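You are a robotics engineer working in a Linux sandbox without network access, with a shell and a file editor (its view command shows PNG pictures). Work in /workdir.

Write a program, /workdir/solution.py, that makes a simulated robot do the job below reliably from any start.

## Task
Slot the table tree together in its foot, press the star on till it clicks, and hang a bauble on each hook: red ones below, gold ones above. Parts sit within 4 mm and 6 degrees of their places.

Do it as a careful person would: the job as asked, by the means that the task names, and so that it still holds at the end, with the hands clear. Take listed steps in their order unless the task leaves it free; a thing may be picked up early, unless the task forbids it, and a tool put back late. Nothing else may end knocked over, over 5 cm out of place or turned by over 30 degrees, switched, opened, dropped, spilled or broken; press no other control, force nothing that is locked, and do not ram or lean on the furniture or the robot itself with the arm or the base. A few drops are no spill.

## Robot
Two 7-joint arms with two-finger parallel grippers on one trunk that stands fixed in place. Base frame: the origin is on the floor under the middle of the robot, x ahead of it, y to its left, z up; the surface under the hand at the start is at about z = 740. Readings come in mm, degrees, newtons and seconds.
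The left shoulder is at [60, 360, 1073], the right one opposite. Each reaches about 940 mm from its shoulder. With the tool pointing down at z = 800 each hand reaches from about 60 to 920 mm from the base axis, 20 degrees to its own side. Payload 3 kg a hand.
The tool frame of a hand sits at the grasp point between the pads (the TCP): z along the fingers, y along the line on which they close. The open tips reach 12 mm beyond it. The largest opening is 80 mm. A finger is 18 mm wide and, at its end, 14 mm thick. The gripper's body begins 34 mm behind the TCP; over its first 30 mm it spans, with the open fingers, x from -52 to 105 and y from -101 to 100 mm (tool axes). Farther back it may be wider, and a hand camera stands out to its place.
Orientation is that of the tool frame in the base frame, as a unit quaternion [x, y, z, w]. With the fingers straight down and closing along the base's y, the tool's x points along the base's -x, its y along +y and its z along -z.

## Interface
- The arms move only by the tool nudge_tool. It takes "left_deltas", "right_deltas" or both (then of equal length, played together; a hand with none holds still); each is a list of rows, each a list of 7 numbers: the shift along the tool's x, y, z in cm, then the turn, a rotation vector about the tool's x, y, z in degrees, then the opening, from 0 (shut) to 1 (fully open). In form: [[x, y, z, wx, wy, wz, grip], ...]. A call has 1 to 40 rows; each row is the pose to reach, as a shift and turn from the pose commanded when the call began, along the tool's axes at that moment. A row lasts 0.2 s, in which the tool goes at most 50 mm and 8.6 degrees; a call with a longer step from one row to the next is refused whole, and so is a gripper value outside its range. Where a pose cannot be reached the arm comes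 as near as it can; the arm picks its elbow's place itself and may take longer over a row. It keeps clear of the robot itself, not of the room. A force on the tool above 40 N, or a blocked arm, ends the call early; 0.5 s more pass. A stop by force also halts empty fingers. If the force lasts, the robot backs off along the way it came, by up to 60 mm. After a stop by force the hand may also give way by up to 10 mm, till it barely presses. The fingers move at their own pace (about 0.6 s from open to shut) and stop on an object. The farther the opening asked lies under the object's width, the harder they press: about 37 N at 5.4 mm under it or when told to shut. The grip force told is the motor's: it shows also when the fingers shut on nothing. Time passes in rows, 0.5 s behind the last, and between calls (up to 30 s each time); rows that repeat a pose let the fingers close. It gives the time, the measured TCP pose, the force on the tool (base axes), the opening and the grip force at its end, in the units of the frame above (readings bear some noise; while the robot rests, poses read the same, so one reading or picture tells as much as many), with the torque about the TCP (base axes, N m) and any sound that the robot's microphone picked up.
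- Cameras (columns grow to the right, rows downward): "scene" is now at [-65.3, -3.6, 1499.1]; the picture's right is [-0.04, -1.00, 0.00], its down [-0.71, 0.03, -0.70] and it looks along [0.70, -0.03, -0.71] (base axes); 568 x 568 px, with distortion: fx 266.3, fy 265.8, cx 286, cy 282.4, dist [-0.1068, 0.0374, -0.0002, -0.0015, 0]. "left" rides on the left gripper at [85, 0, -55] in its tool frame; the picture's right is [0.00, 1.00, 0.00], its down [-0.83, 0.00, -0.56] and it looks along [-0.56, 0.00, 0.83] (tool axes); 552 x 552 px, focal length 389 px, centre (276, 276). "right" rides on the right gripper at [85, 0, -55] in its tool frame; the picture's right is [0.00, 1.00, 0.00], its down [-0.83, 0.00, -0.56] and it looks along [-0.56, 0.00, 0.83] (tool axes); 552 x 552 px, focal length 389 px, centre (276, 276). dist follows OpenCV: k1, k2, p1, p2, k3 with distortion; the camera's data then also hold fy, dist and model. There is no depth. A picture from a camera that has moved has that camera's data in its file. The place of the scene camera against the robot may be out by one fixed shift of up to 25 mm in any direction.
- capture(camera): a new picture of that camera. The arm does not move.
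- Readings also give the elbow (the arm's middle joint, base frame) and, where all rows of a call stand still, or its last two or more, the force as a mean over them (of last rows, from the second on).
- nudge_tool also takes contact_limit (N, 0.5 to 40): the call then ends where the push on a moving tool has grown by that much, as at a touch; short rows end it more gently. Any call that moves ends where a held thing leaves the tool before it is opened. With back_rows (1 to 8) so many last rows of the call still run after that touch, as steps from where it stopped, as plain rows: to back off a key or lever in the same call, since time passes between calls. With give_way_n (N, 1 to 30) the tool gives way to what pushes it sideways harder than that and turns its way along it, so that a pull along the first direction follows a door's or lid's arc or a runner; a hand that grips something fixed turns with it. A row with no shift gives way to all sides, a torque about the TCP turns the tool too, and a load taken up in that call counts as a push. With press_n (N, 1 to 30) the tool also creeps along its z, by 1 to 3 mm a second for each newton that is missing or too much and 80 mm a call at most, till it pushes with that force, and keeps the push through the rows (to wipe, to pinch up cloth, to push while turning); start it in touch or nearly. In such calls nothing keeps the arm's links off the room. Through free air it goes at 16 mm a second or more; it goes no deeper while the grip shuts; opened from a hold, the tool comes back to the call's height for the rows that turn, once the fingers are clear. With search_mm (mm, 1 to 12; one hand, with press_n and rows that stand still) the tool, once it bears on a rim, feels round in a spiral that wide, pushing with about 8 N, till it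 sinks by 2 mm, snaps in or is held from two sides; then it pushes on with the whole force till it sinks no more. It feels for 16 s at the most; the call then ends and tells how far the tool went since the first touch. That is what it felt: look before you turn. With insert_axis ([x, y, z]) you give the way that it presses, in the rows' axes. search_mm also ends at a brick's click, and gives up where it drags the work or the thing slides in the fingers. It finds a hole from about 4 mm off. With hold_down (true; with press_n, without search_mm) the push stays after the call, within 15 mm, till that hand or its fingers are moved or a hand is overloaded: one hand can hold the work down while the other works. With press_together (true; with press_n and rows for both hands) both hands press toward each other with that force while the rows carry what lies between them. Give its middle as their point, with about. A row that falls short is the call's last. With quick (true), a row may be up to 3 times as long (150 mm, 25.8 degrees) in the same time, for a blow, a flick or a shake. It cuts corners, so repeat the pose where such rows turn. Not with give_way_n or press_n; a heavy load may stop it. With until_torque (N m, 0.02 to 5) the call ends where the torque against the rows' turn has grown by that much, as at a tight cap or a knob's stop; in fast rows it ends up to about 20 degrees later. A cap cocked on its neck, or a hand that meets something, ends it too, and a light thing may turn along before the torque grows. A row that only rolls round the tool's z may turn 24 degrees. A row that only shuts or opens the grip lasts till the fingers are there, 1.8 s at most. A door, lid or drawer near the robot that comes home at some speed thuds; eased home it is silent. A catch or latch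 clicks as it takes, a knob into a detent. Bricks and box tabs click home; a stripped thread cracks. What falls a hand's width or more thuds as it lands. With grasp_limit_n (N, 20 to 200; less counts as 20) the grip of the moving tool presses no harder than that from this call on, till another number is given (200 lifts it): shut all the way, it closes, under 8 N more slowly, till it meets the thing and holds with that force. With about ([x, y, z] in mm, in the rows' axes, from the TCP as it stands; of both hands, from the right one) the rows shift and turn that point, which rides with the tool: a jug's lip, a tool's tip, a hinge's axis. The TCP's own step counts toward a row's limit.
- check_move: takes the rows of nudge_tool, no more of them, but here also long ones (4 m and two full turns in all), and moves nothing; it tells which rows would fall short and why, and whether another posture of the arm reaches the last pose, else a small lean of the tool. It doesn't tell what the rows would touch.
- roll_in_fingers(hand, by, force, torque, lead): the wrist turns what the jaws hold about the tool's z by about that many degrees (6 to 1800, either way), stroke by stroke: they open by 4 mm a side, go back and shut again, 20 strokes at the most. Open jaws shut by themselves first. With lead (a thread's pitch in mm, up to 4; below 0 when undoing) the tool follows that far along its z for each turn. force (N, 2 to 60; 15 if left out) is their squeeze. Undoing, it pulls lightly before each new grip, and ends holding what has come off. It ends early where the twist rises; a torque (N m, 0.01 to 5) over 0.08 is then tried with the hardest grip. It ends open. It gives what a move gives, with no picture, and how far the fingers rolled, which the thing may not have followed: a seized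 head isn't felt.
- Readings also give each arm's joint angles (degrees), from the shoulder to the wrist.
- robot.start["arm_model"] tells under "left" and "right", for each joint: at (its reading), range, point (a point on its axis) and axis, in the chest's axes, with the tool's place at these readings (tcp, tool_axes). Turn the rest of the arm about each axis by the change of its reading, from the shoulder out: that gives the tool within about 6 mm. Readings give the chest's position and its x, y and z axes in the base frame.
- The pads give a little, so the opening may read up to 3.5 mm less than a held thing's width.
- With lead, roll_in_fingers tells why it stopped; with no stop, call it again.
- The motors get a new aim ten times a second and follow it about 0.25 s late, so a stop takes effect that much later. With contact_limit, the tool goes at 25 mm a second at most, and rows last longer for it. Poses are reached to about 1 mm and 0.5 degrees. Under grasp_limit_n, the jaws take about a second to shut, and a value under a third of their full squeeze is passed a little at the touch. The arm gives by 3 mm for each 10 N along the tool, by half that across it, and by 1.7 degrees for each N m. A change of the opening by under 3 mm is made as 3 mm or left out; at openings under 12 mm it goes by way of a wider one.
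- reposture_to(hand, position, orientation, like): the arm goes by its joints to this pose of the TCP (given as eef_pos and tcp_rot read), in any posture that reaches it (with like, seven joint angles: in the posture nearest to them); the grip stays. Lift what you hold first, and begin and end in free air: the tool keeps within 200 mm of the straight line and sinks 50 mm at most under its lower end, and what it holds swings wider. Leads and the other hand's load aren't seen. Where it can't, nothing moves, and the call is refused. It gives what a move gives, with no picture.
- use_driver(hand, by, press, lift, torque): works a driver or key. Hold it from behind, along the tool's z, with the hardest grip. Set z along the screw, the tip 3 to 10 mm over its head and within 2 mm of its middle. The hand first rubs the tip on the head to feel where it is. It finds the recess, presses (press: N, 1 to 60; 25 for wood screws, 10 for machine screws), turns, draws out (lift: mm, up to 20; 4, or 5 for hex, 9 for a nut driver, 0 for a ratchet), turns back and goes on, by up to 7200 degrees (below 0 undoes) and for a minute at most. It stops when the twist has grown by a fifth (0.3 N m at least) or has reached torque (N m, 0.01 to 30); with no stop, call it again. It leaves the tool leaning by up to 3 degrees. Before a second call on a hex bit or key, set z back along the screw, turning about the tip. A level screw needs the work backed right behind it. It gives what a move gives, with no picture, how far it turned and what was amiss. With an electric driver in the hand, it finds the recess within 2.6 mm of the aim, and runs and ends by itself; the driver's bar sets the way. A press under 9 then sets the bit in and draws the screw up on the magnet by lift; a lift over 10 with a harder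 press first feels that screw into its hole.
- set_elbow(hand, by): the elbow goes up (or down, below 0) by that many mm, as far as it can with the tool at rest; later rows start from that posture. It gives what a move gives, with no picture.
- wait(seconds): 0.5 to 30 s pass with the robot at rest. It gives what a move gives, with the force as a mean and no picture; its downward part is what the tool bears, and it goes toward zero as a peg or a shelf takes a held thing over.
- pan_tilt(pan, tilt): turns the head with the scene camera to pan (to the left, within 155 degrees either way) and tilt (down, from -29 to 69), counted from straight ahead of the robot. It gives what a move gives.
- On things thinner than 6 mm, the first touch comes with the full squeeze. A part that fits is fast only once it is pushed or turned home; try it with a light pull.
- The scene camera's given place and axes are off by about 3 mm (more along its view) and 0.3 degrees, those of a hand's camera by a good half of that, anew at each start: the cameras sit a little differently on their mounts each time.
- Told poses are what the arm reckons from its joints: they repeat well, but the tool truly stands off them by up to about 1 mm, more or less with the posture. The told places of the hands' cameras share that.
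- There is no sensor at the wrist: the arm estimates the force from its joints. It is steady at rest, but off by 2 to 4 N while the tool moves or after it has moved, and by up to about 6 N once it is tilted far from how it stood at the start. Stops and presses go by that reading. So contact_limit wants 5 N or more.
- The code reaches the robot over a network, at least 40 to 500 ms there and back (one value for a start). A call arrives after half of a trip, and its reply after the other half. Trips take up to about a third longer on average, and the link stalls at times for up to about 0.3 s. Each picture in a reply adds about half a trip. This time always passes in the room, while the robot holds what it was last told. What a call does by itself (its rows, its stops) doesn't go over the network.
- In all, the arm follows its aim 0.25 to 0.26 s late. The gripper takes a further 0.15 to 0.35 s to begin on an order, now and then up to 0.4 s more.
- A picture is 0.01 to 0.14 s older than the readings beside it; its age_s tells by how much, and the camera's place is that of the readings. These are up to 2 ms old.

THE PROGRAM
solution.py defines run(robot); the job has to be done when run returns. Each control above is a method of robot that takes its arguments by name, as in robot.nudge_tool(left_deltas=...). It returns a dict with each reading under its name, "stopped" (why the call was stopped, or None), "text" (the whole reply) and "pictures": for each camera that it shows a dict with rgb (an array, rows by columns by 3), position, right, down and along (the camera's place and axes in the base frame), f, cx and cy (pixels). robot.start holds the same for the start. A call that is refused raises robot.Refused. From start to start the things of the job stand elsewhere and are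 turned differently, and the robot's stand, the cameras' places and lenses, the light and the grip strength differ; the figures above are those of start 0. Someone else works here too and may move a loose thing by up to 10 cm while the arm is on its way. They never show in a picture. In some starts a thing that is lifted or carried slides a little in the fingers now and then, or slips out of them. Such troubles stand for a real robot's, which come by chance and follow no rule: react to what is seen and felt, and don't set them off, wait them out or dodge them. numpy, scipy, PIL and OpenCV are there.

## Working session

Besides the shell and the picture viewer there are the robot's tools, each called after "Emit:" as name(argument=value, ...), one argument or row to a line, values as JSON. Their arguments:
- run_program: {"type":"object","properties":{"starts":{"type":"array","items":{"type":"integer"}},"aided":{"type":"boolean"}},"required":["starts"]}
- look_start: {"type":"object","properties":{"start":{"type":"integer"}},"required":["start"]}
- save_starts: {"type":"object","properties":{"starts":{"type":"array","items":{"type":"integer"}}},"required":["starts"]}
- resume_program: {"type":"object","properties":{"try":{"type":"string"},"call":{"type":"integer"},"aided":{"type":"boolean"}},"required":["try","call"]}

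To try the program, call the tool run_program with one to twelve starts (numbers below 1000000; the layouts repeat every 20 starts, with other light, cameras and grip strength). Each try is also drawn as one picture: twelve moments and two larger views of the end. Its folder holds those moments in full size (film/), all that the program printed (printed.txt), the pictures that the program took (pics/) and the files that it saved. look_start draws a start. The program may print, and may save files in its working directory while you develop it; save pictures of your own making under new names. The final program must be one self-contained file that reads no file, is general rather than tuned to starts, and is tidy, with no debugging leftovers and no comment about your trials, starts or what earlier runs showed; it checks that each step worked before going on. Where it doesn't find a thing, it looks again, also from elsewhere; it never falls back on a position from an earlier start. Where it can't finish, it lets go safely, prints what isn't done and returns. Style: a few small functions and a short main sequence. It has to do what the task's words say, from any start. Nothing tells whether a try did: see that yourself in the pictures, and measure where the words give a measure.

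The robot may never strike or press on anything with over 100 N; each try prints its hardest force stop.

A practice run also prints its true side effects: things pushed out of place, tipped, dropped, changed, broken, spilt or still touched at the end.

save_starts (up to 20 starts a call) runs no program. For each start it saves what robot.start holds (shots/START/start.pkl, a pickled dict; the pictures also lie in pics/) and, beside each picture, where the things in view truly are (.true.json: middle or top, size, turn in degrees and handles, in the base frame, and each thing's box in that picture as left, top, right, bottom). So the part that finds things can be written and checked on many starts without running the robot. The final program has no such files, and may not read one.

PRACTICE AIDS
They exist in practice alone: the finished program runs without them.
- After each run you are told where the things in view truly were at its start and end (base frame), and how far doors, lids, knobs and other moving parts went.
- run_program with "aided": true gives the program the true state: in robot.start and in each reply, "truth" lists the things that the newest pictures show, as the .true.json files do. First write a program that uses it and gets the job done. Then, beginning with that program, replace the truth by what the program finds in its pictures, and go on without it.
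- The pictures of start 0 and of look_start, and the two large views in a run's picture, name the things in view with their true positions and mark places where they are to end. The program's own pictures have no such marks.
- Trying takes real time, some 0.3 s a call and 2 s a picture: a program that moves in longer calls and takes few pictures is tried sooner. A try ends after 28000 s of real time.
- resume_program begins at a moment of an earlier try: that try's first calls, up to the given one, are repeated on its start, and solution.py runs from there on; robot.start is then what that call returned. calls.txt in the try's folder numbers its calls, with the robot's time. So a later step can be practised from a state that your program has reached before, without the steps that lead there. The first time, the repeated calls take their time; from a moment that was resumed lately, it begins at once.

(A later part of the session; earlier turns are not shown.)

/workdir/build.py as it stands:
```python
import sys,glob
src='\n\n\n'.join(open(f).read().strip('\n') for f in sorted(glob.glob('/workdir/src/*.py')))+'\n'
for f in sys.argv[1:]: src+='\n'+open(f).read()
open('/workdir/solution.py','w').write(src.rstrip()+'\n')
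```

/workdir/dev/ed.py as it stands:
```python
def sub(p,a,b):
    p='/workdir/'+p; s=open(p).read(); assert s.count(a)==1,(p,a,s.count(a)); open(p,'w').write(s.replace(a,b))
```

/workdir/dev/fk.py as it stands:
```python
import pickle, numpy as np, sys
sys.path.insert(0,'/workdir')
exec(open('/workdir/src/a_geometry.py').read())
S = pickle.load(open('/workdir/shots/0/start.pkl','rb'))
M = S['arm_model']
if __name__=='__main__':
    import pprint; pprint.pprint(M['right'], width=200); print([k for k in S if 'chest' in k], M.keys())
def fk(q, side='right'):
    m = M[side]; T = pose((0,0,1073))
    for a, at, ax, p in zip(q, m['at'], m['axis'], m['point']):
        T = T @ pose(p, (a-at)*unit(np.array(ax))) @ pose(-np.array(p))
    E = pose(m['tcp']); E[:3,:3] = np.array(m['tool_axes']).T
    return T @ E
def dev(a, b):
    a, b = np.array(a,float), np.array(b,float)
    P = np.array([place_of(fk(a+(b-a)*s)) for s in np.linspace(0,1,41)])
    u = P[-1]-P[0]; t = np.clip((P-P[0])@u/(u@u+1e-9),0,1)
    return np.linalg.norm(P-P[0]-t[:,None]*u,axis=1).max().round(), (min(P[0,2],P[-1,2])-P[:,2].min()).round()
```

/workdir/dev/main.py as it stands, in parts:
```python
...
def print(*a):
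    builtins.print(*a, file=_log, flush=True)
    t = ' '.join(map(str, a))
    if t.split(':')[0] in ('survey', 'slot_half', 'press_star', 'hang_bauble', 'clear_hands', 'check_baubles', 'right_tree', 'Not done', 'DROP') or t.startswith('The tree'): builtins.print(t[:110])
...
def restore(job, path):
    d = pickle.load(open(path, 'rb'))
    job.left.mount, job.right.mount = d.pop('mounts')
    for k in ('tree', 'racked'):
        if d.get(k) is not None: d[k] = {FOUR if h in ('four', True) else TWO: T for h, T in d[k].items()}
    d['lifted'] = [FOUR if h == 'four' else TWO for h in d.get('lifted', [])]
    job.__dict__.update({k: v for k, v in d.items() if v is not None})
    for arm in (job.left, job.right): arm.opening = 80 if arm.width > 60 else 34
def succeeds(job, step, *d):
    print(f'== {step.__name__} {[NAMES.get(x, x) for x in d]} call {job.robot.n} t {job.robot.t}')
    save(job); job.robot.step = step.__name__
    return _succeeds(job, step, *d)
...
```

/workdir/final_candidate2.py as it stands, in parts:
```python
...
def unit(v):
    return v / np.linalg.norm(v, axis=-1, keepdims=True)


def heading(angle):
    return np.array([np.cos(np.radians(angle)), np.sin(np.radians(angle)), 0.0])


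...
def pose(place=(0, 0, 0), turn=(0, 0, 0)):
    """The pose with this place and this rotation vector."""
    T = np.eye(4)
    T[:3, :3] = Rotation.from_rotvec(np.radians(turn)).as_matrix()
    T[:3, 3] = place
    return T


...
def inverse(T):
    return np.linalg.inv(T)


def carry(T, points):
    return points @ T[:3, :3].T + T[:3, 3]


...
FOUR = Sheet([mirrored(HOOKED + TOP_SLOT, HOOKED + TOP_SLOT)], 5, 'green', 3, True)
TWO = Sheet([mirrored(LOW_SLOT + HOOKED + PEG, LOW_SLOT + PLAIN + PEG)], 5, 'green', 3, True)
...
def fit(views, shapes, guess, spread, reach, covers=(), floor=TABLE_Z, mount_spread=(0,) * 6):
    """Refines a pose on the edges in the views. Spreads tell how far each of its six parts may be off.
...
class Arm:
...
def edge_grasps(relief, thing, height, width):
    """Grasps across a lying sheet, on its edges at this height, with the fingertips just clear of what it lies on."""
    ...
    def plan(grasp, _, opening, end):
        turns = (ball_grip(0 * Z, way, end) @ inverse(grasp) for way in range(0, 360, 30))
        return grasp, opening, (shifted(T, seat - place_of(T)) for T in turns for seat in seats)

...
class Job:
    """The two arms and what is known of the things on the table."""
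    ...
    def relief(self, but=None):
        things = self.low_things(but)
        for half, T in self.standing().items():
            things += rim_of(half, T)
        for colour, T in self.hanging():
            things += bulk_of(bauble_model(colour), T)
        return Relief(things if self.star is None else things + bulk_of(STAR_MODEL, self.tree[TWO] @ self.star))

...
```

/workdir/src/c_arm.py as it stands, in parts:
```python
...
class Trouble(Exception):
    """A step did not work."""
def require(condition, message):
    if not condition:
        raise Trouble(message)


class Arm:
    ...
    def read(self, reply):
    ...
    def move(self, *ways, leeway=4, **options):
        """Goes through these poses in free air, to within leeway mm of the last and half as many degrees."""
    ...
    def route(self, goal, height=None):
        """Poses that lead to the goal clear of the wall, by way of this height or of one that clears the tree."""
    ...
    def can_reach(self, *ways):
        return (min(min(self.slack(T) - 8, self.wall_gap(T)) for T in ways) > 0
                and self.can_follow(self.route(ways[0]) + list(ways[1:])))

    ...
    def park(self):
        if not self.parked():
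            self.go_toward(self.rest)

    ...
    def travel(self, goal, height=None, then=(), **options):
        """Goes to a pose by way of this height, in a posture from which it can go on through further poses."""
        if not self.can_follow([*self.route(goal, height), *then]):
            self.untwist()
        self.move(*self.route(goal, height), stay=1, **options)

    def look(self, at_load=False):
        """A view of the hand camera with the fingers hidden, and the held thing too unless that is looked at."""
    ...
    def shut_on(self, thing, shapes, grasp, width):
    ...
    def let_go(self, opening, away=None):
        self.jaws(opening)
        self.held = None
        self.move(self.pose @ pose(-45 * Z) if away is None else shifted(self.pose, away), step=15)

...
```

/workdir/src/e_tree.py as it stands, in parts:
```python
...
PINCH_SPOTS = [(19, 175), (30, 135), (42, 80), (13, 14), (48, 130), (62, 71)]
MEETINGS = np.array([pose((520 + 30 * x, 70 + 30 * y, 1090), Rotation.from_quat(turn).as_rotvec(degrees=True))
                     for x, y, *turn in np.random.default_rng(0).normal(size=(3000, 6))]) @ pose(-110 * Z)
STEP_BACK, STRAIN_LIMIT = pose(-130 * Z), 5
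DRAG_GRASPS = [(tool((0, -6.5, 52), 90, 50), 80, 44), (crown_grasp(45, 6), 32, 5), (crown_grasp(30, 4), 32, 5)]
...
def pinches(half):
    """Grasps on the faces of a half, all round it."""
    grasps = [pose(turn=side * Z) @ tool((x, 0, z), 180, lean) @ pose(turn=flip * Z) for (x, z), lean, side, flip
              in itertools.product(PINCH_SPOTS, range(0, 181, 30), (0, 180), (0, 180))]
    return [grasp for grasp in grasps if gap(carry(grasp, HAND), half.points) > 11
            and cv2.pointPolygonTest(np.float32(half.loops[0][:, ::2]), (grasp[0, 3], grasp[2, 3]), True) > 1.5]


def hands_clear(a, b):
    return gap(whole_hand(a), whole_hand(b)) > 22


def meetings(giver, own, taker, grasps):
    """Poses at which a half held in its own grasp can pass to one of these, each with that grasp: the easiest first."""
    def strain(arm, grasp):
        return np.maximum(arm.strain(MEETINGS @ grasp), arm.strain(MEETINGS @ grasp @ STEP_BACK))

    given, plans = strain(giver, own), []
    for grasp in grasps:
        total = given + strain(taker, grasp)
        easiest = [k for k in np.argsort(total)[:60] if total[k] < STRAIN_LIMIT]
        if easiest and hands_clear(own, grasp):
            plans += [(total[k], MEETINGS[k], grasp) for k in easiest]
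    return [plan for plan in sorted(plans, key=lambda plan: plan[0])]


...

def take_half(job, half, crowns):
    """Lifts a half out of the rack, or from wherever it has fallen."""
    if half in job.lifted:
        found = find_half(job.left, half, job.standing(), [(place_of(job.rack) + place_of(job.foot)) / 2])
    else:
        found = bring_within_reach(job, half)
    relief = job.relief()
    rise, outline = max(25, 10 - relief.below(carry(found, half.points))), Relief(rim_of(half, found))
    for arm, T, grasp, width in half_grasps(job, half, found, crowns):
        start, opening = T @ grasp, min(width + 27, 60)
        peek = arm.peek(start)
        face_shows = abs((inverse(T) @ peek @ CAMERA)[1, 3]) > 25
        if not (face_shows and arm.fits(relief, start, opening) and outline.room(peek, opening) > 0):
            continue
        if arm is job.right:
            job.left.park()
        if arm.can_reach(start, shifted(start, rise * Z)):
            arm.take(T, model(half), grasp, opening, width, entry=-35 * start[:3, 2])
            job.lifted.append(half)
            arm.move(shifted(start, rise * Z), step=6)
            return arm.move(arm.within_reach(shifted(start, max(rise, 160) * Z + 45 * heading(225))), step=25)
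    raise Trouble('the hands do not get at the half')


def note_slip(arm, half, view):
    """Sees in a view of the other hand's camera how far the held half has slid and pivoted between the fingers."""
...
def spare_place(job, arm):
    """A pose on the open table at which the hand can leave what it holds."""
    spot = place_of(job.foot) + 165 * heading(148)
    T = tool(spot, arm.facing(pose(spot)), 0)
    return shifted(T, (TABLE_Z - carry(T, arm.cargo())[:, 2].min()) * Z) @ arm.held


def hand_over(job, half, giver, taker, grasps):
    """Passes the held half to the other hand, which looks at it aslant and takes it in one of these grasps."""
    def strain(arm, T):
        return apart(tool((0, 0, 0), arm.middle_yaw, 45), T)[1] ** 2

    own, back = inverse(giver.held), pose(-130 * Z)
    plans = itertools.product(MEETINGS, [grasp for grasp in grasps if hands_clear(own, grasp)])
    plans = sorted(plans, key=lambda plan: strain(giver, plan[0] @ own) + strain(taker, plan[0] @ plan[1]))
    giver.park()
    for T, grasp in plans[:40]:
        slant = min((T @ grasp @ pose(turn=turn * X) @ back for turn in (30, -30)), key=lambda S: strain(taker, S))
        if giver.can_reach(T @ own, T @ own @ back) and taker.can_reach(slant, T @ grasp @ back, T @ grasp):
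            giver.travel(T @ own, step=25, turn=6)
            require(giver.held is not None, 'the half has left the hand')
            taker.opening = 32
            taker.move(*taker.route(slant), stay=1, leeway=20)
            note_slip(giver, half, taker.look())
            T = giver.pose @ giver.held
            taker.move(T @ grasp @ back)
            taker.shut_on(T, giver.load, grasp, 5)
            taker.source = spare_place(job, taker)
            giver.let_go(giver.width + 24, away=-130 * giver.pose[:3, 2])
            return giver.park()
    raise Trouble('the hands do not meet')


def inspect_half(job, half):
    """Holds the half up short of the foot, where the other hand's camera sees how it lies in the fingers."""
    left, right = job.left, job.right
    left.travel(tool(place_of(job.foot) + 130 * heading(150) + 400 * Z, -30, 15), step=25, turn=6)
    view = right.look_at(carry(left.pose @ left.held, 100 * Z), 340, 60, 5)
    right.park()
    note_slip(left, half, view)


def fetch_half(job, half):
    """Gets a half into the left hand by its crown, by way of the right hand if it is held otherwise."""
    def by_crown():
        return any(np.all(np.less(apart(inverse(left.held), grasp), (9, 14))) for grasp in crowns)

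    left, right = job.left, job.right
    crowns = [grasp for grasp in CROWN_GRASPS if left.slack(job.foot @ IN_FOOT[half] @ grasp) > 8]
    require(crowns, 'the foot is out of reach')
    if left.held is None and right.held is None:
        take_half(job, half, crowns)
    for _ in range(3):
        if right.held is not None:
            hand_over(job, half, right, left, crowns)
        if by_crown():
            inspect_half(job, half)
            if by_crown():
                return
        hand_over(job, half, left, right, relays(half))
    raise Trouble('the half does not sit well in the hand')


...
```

```bash
cd /workdir; cat > /tmp/e.py <<'EOT'
exec(open('/workdir/dev/ed.py').read())
sub('src/e_tree.py', '520 + 30 * x, 70 + 30 * y', '500 + 30 * x, 100 + 30 * y')
sub('src/e_tree.py', "STEP_BACK, STRAIN_LIMIT = pose(-130 * Z), 5", "STEP_BACK = pose(-130 * Z)")
s = open('/workdir/src/e_tree.py').read()
a, b = s.index('def meetings('), s.index('def take_half(')
s = s[:a] + '''def meetings(giver, own, taker, grasps, limit):
    """Poses at which a half held in its own grasp can pass to one of these, each with that grasp: the easiest first."""
    def strain(arm, grasp):
        return np.maximum(arm.strain(MEETINGS @ grasp), arm.strain(MEETINGS @ grasp @ STEP_BACK))

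    given, plans = strain(giver, own), []
    for grasp in grasps:
        total = given + strain(taker, grasp)
        if total.min() < limit and hands_clear(own, grasp):
            plans += [(total[k], MEETINGS[k], grasp) for k in np.flatnonzero(total < limit)]
    return [plan[1:] for plan in sorted(plans, key=lambda plan: plan[0])]


def relays(job, half, crowns):
    """Grasps of the right hand from which the left one gets at the crown with ease."""
    return [grasp for grasp in pinches(half) if meetings(job.right, grasp, job.left, crowns, 0.8)]


def half_grasps(job, half, found, crowns):
    """Ways to take a half, each an arm, the half's pose, a grasp and its width: the left hand on the crown first."""
    sides = [found, found @ pose(turn=180 * Z)] if half is FOUR else [found]
    for T, grasp in itertools.product(sorted(sides, key=lambda T: -T[:3, 0] @ heading(225)), crowns):
        yield job.left, T, grasp, 5
    others, seconds = [(grasp, 5) for grasp in pinches(half)], relays(job, half, crowns)
    others += [(grasp, 44) for grasp in edge_grasps(job.relief(), found, 48, 44)]
    for grasp, width in sorted(others, key=lambda other: round((found @ other[0])[2, 2], 1)):
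        for arm, taker, after in ((job.right, job.left, crowns), (job.left, job.right, seconds)):
            if meetings(arm, grasp, taker, after, 1.5):
                yield arm, found, grasp, width


''' + s[b:]
a, b = s.index('def hand_over('), s.index('def inspect_half(')
s = s[:a] + '''def hand_over(job, half, giver, taker, grasps):
    """Passes the held half to the other hand, which looks at it aslant and takes it in one of these grasps."""
    own = inverse(giver.held)
    giver.park()
    for T, grasp in meetings(giver, own, taker, grasps, 4)[:300]:
        slants = np.array([T @ grasp @ pose(turn=turn * X) @ STEP_BACK for turn in (30, -30)])
        ways = {giver: [T @ own, T @ own @ STEP_BACK],
                taker: [slants[taker.strain(slants).argmin()], T @ grasp @ STEP_BACK, T @ grasp]}
        if all(arm.can_reach(*ways[arm]) for arm in (job.right, job.left)):
            break
    else:
        raise Trouble('the hands do not meet')
    giver.travel(T @ own, step=25, turn=6)
    require(giver.held is not None, 'the half has left the hand')
    taker.opening = 32
    taker.move(*taker.route(ways[taker][0]), stay=1, leeway=20)
    note_slip(giver, half, taker.look())
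    T = giver.pose @ giver.held
    taker.move(T @ grasp @ STEP_BACK)
    taker.shut_on(T, giver.load, grasp, 5)
    taker.source = spare_place(job, taker)
    giver.let_go(giver.width + 24, away=-130 * giver.pose[:3, 2])
    giver.park()


''' + s[b:]
s = s.replace("hand_over(job, half, left, right, relays(half))", "hand_over(job, half, left, right, relays(job, half, crowns))")
open('/workdir/src/e_tree.py', 'w').write(s)
EOT
python /tmp/e.py; cat > dev/plan5.py <<'EOT'
def SAB_PLAN(r):
    yield (r.choice(['four', 'two']), 1), (r.choice([1, 2, 2, 3, 3]), r.uniform(0.1, 1))
def decorate(job): pass
def press_star(job): pass
EOT
cat > /tmp/both.py <<'EOT'
EOT
ls runs/068_start26/*.pkl runs/068_start28/*.pkl runs/068_start38/*.pkl; grep -h "^==" runs/068_start{26,28,38}/log.txt
```

```text
runs/068_start26/state0.pkl
runs/068_start26/state218.pkl
runs/068_start26/state40.pkl
runs/068_start26/state86.pkl
runs/068_start28/state0.pkl
runs/068_start28/state245.pkl
runs/068_start28/state40.pkl
runs/068_start28/state85.pkl
runs/068_start38/state0.pkl
runs/068_start38/state119.pkl
runs/068_start38/state40.pkl
== survey [] call 0 t 0.0
== slot_half ['four'] call 40 t 47.8
== slot_half ['two'] call 86 t 115.7
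== clear_hands [] call 218 t 280.9
== survey [] call 0 t 0.0
== slot_half ['four'] call 40 t 48.8
== slot_half ['two'] call 85 t 121.8
== clear_hands [] call 245 t 261.6
== survey [] call 0 t 0.0
== slot_half ['four'] call 40 t 48.9
== clear_hands [] call 119 t 181.3
```

```bash
cd /workdir; cat > /tmp/res2.py <<'EOT'
def _run(robot):
    t = robot.start['time_s']
    st, steps = (('068_start26/state218', [TWO]) if abs(t - 140.9) < 3 else ('068_start28/state245', [TWO]) if abs(t - 148.3) < 3 else ('068_start38/state119', [FOUR]))
    job = Job(robot); restore(job, f'/workdir/runs/{st}.pkl')
    for h in steps:
        if not succeeds(job, slot_half, h): builtins.print("FAILED"); break
    succeeds(job, clear_hands)
EOT
python build.py dev/log.py dev/main.py /tmp/res2.py
```

```text
(no output)
```

Emit:
resume_program(
  try="068_start26",
  call=106,
  aided=true,
)

```text
start 26: the program ran to its end; ended at 295 s after 95 calls; force stops 0; side effects: tree upper is still touched; picture: runs/070_start26/film.png
truly, at the start (base frame, mm): tree foot middle [709.0, -24.0, 750.0], turned -155.0 degrees; four-hook tree half middle [835.0, 122.0, 844.0], turned -165.0 degrees; two-hook tree half middle [835.0, 205.0, 850.0], turned -165.0 degrees; hanging bauble middle [515.0, -54.0, 776.0], turned -120.0 degrees; hanging bauble middle [538.0, -136.0, 776.0], turned -120.0 degrees; hanging bauble middle [486.0, -107.0, 776.0], turned -120.0 degrees; hanging bauble middle [567.0, -84.0, 776.0], turned -120.0 degrees; hanging bauble middle [456.0, -159.0, 776.0], turned -120.0 degrees; hanging bauble middle [508.0, -188.0, 776.0], turned -120.0 degrees; tree star middle [590.0, -166.0, 785.0], turned 150.0 degrees; bauble board middle [538.0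, -136.0, 751.0], turned -120.0 degrees; tree board middle [840.0, 165.0, 748.0], turned -165.0 degrees
truly, at the end (base frame, mm): tree foot middle [709.0, -24.0, 750.0], turned -155.0 degrees; four-hook tree half middle [710.0, -24.0, 846.0], turned -155.0 degrees; two-hook tree half middle [446.0, 111.0, 1096.0], turned 141.0 degrees; hanging bauble middle [515.0, -54.0, 776.0], turned -120.0 degrees; hanging bauble middle [538.0, -136.0, 776.0], turned -120.0 degrees; hanging bauble middle [486.0, -107.0, 776.0], turned -120.0 degrees; hanging bauble middle [567.0, -84.0, 776.0], turned -120.0 degrees; hanging bauble middle [456.0, -159.0, 776.0], turned -120.0 degrees; hanging bauble middle [508.0, -188.0, 776.0], turned -120.0 degrees; tree star middle [590.0, -166.0, 785.0], turned 150.0 degrees; bauble board middle [538.0, -136.0, 751.0], turned -120.0 degrees
slot_half: stopped in row 3 (right hand): the arm was blocked; the commanded pose is now the measured one
slot_half: stopped in row 3 (right hand): the arm was blocked; the commanded pose is now the measured one
slot_half: stopped in row 3 (right hand): the arm was blocked (forearm on something outside); the commanded po
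slot_half: stopped in row 3 (right hand): the arm was blocked; the commanded pose is now the measured one
FAILED
clear_hands: stopped in row 3 (right hand): the arm was blocked; the commanded pose is now the measured one
clear_hands: stopped in row 3 (right hand): the arm was blocked; the commanded pose is now the measured one
clear_hands: stopped in row 3 (right hand): the arm was blocked (forearm on something outside); the commanded 
clear_hands: stopped in row 3 (right hand): the arm was blocked; the commanded pose is now the measured one
```

Emit:
resume_program(
  try="068_start28",
  call=105,
  aided=true,
)

```text
start 28: the program ran to its end; ended at 425 s after 147 calls; force stops 0; side effects: none; picture: runs/071_start28/film.png
truly, at the start (base frame, mm): tree foot middle [713.0, -28.0, 750.0], turned -129.0 degrees; four-hook tree half middle [886.0, 95.0, 844.0], turned -146.0 degrees; two-hook tree half middle [859.0, 173.0, 850.0], turned -146.0 degrees; hanging bauble middle [422.0, -13.0, 776.0], turned -133.0 degrees; hanging bauble middle [426.0, -98.0, 776.0], turned -133.0 degrees; hanging bauble middle [382.0, -57.0, 776.0], turned -133.0 degrees; hanging bauble middle [466.0, -54.0, 776.0], turned -133.0 degrees; hanging bauble middle [341.0, -101.0, 776.0], turned -133.0 degrees; hanging bauble middle [385.0, -142.0, 776.0], turned -133.0 degrees; tree star middle [470.0, -138.0, 785.0], turned 137.0 degrees; bauble board middle [426.0, -98.0, 751.0], turned -133.0 degrees
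truly, at the end (base frame, mm): tree foot middle [714.0, -29.0, 750.0], turned -129.0 degrees; four-hook tree half middle [714.0, -29.0, 846.0], turned -129.0 degrees; two-hook tree half middle [706.0, -22.0, 852.0], turned 142.0 degrees; hanging bauble middle [422.0, -13.0, 776.0], turned -133.0 degrees; hanging bauble middle [426.0, -98.0, 776.0], turned -133.0 degrees; hanging bauble middle [382.0, -57.0, 776.0], turned -133.0 degrees; hanging bauble middle [466.0, -54.0, 776.0], turned -133.0 degrees; hanging bauble middle [341.0, -101.0, 776.0], turned -133.0 degrees; hanging bauble middle [385.0, -142.0, 776.0], turned -133.0 degrees; tree star middle [470.0, -138.0, 785.0], turned 137.0 degrees; bauble board middle [426.0, -98.0, 751.0], turned -133.0 degrees
slot_half: the hands do not get at the half
slot_half: stopped in row 6 (right hand): the arm was blocked (forearm on something outside); the commanded po
slot_half: stopped in row 3 (right hand): the arm was blocked; the commanded pose is now the measured one
```

Emit:
resume_program(
  try="068_start38",
  call=82,
  aided=true,
)

```text
start 38: the program ran to its end; ended at 255 s after 75 calls; force stops 0; side effects: none; picture: runs/072_start38/film.png
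truly, at the start (base frame, mm): tree foot middle [677.0, 27.0, 750.0], turned -146.0 degrees; four-hook tree half middle [910.0, 83.0, 844.0], turned -115.0 degrees; two-hook tree half middle [846.0, 136.0, 850.0], turned -115.0 degrees; hanging bauble middle [516.0, -99.0, 776.0], turned -145.0 degrees; hanging bauble middle [502.0, -182.0, 776.0], turned -145.0 degrees; hanging bauble middle [467.0, -133.0, 776.0], turned -145.0 degrees; hanging bauble middle [551.0, -147.0, 776.0], turned -145.0 degrees; hanging bauble middle [418.0, -168.0, 776.0], turned -145.0 degrees; hanging bauble middle [453.0, -217.0, 776.0], turned -145.0 degrees; tree star middle [537.0, -231.0, 785.0], turned 125.0 degrees; bauble board middle [502.0, -182.0, 751.0], turned -145.0 degrees; tree board middle [880.0, 115.0, 748.0], turned -115.0 degrees
truly, at the end (base frame, mm): tree foot middle [677.0, 27.0, 750.0], turned -146.0 degrees; four-hook tree half middle [678.0, 25.0, 846.0], turned 34.0 degrees; two-hook tree half middle [820.0, 185.0, 850.0], turned -134.0 degrees; hanging bauble middle [519.0, -108.0, 770.0], turned -136.0 degrees; hanging bauble middle [502.0, -182.0, 776.0], turned -145.0 degrees; hanging bauble middle [467.0, -133.0, 776.0], turned -145.0 degrees; hanging bauble middle [548.0, -148.0, 776.0], turned -147.0 degrees; hanging bauble middle [418.0, -168.0, 776.0], turned -145.0 degrees; hanging bauble middle [453.0, -217.0, 776.0], turned -145.0 degrees; tree star middle [537.0, -231.0, 785.0], turned 125.0 degrees; bauble board middle [502.0, -182.0, 751.0], turned -145.0 degrees
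```

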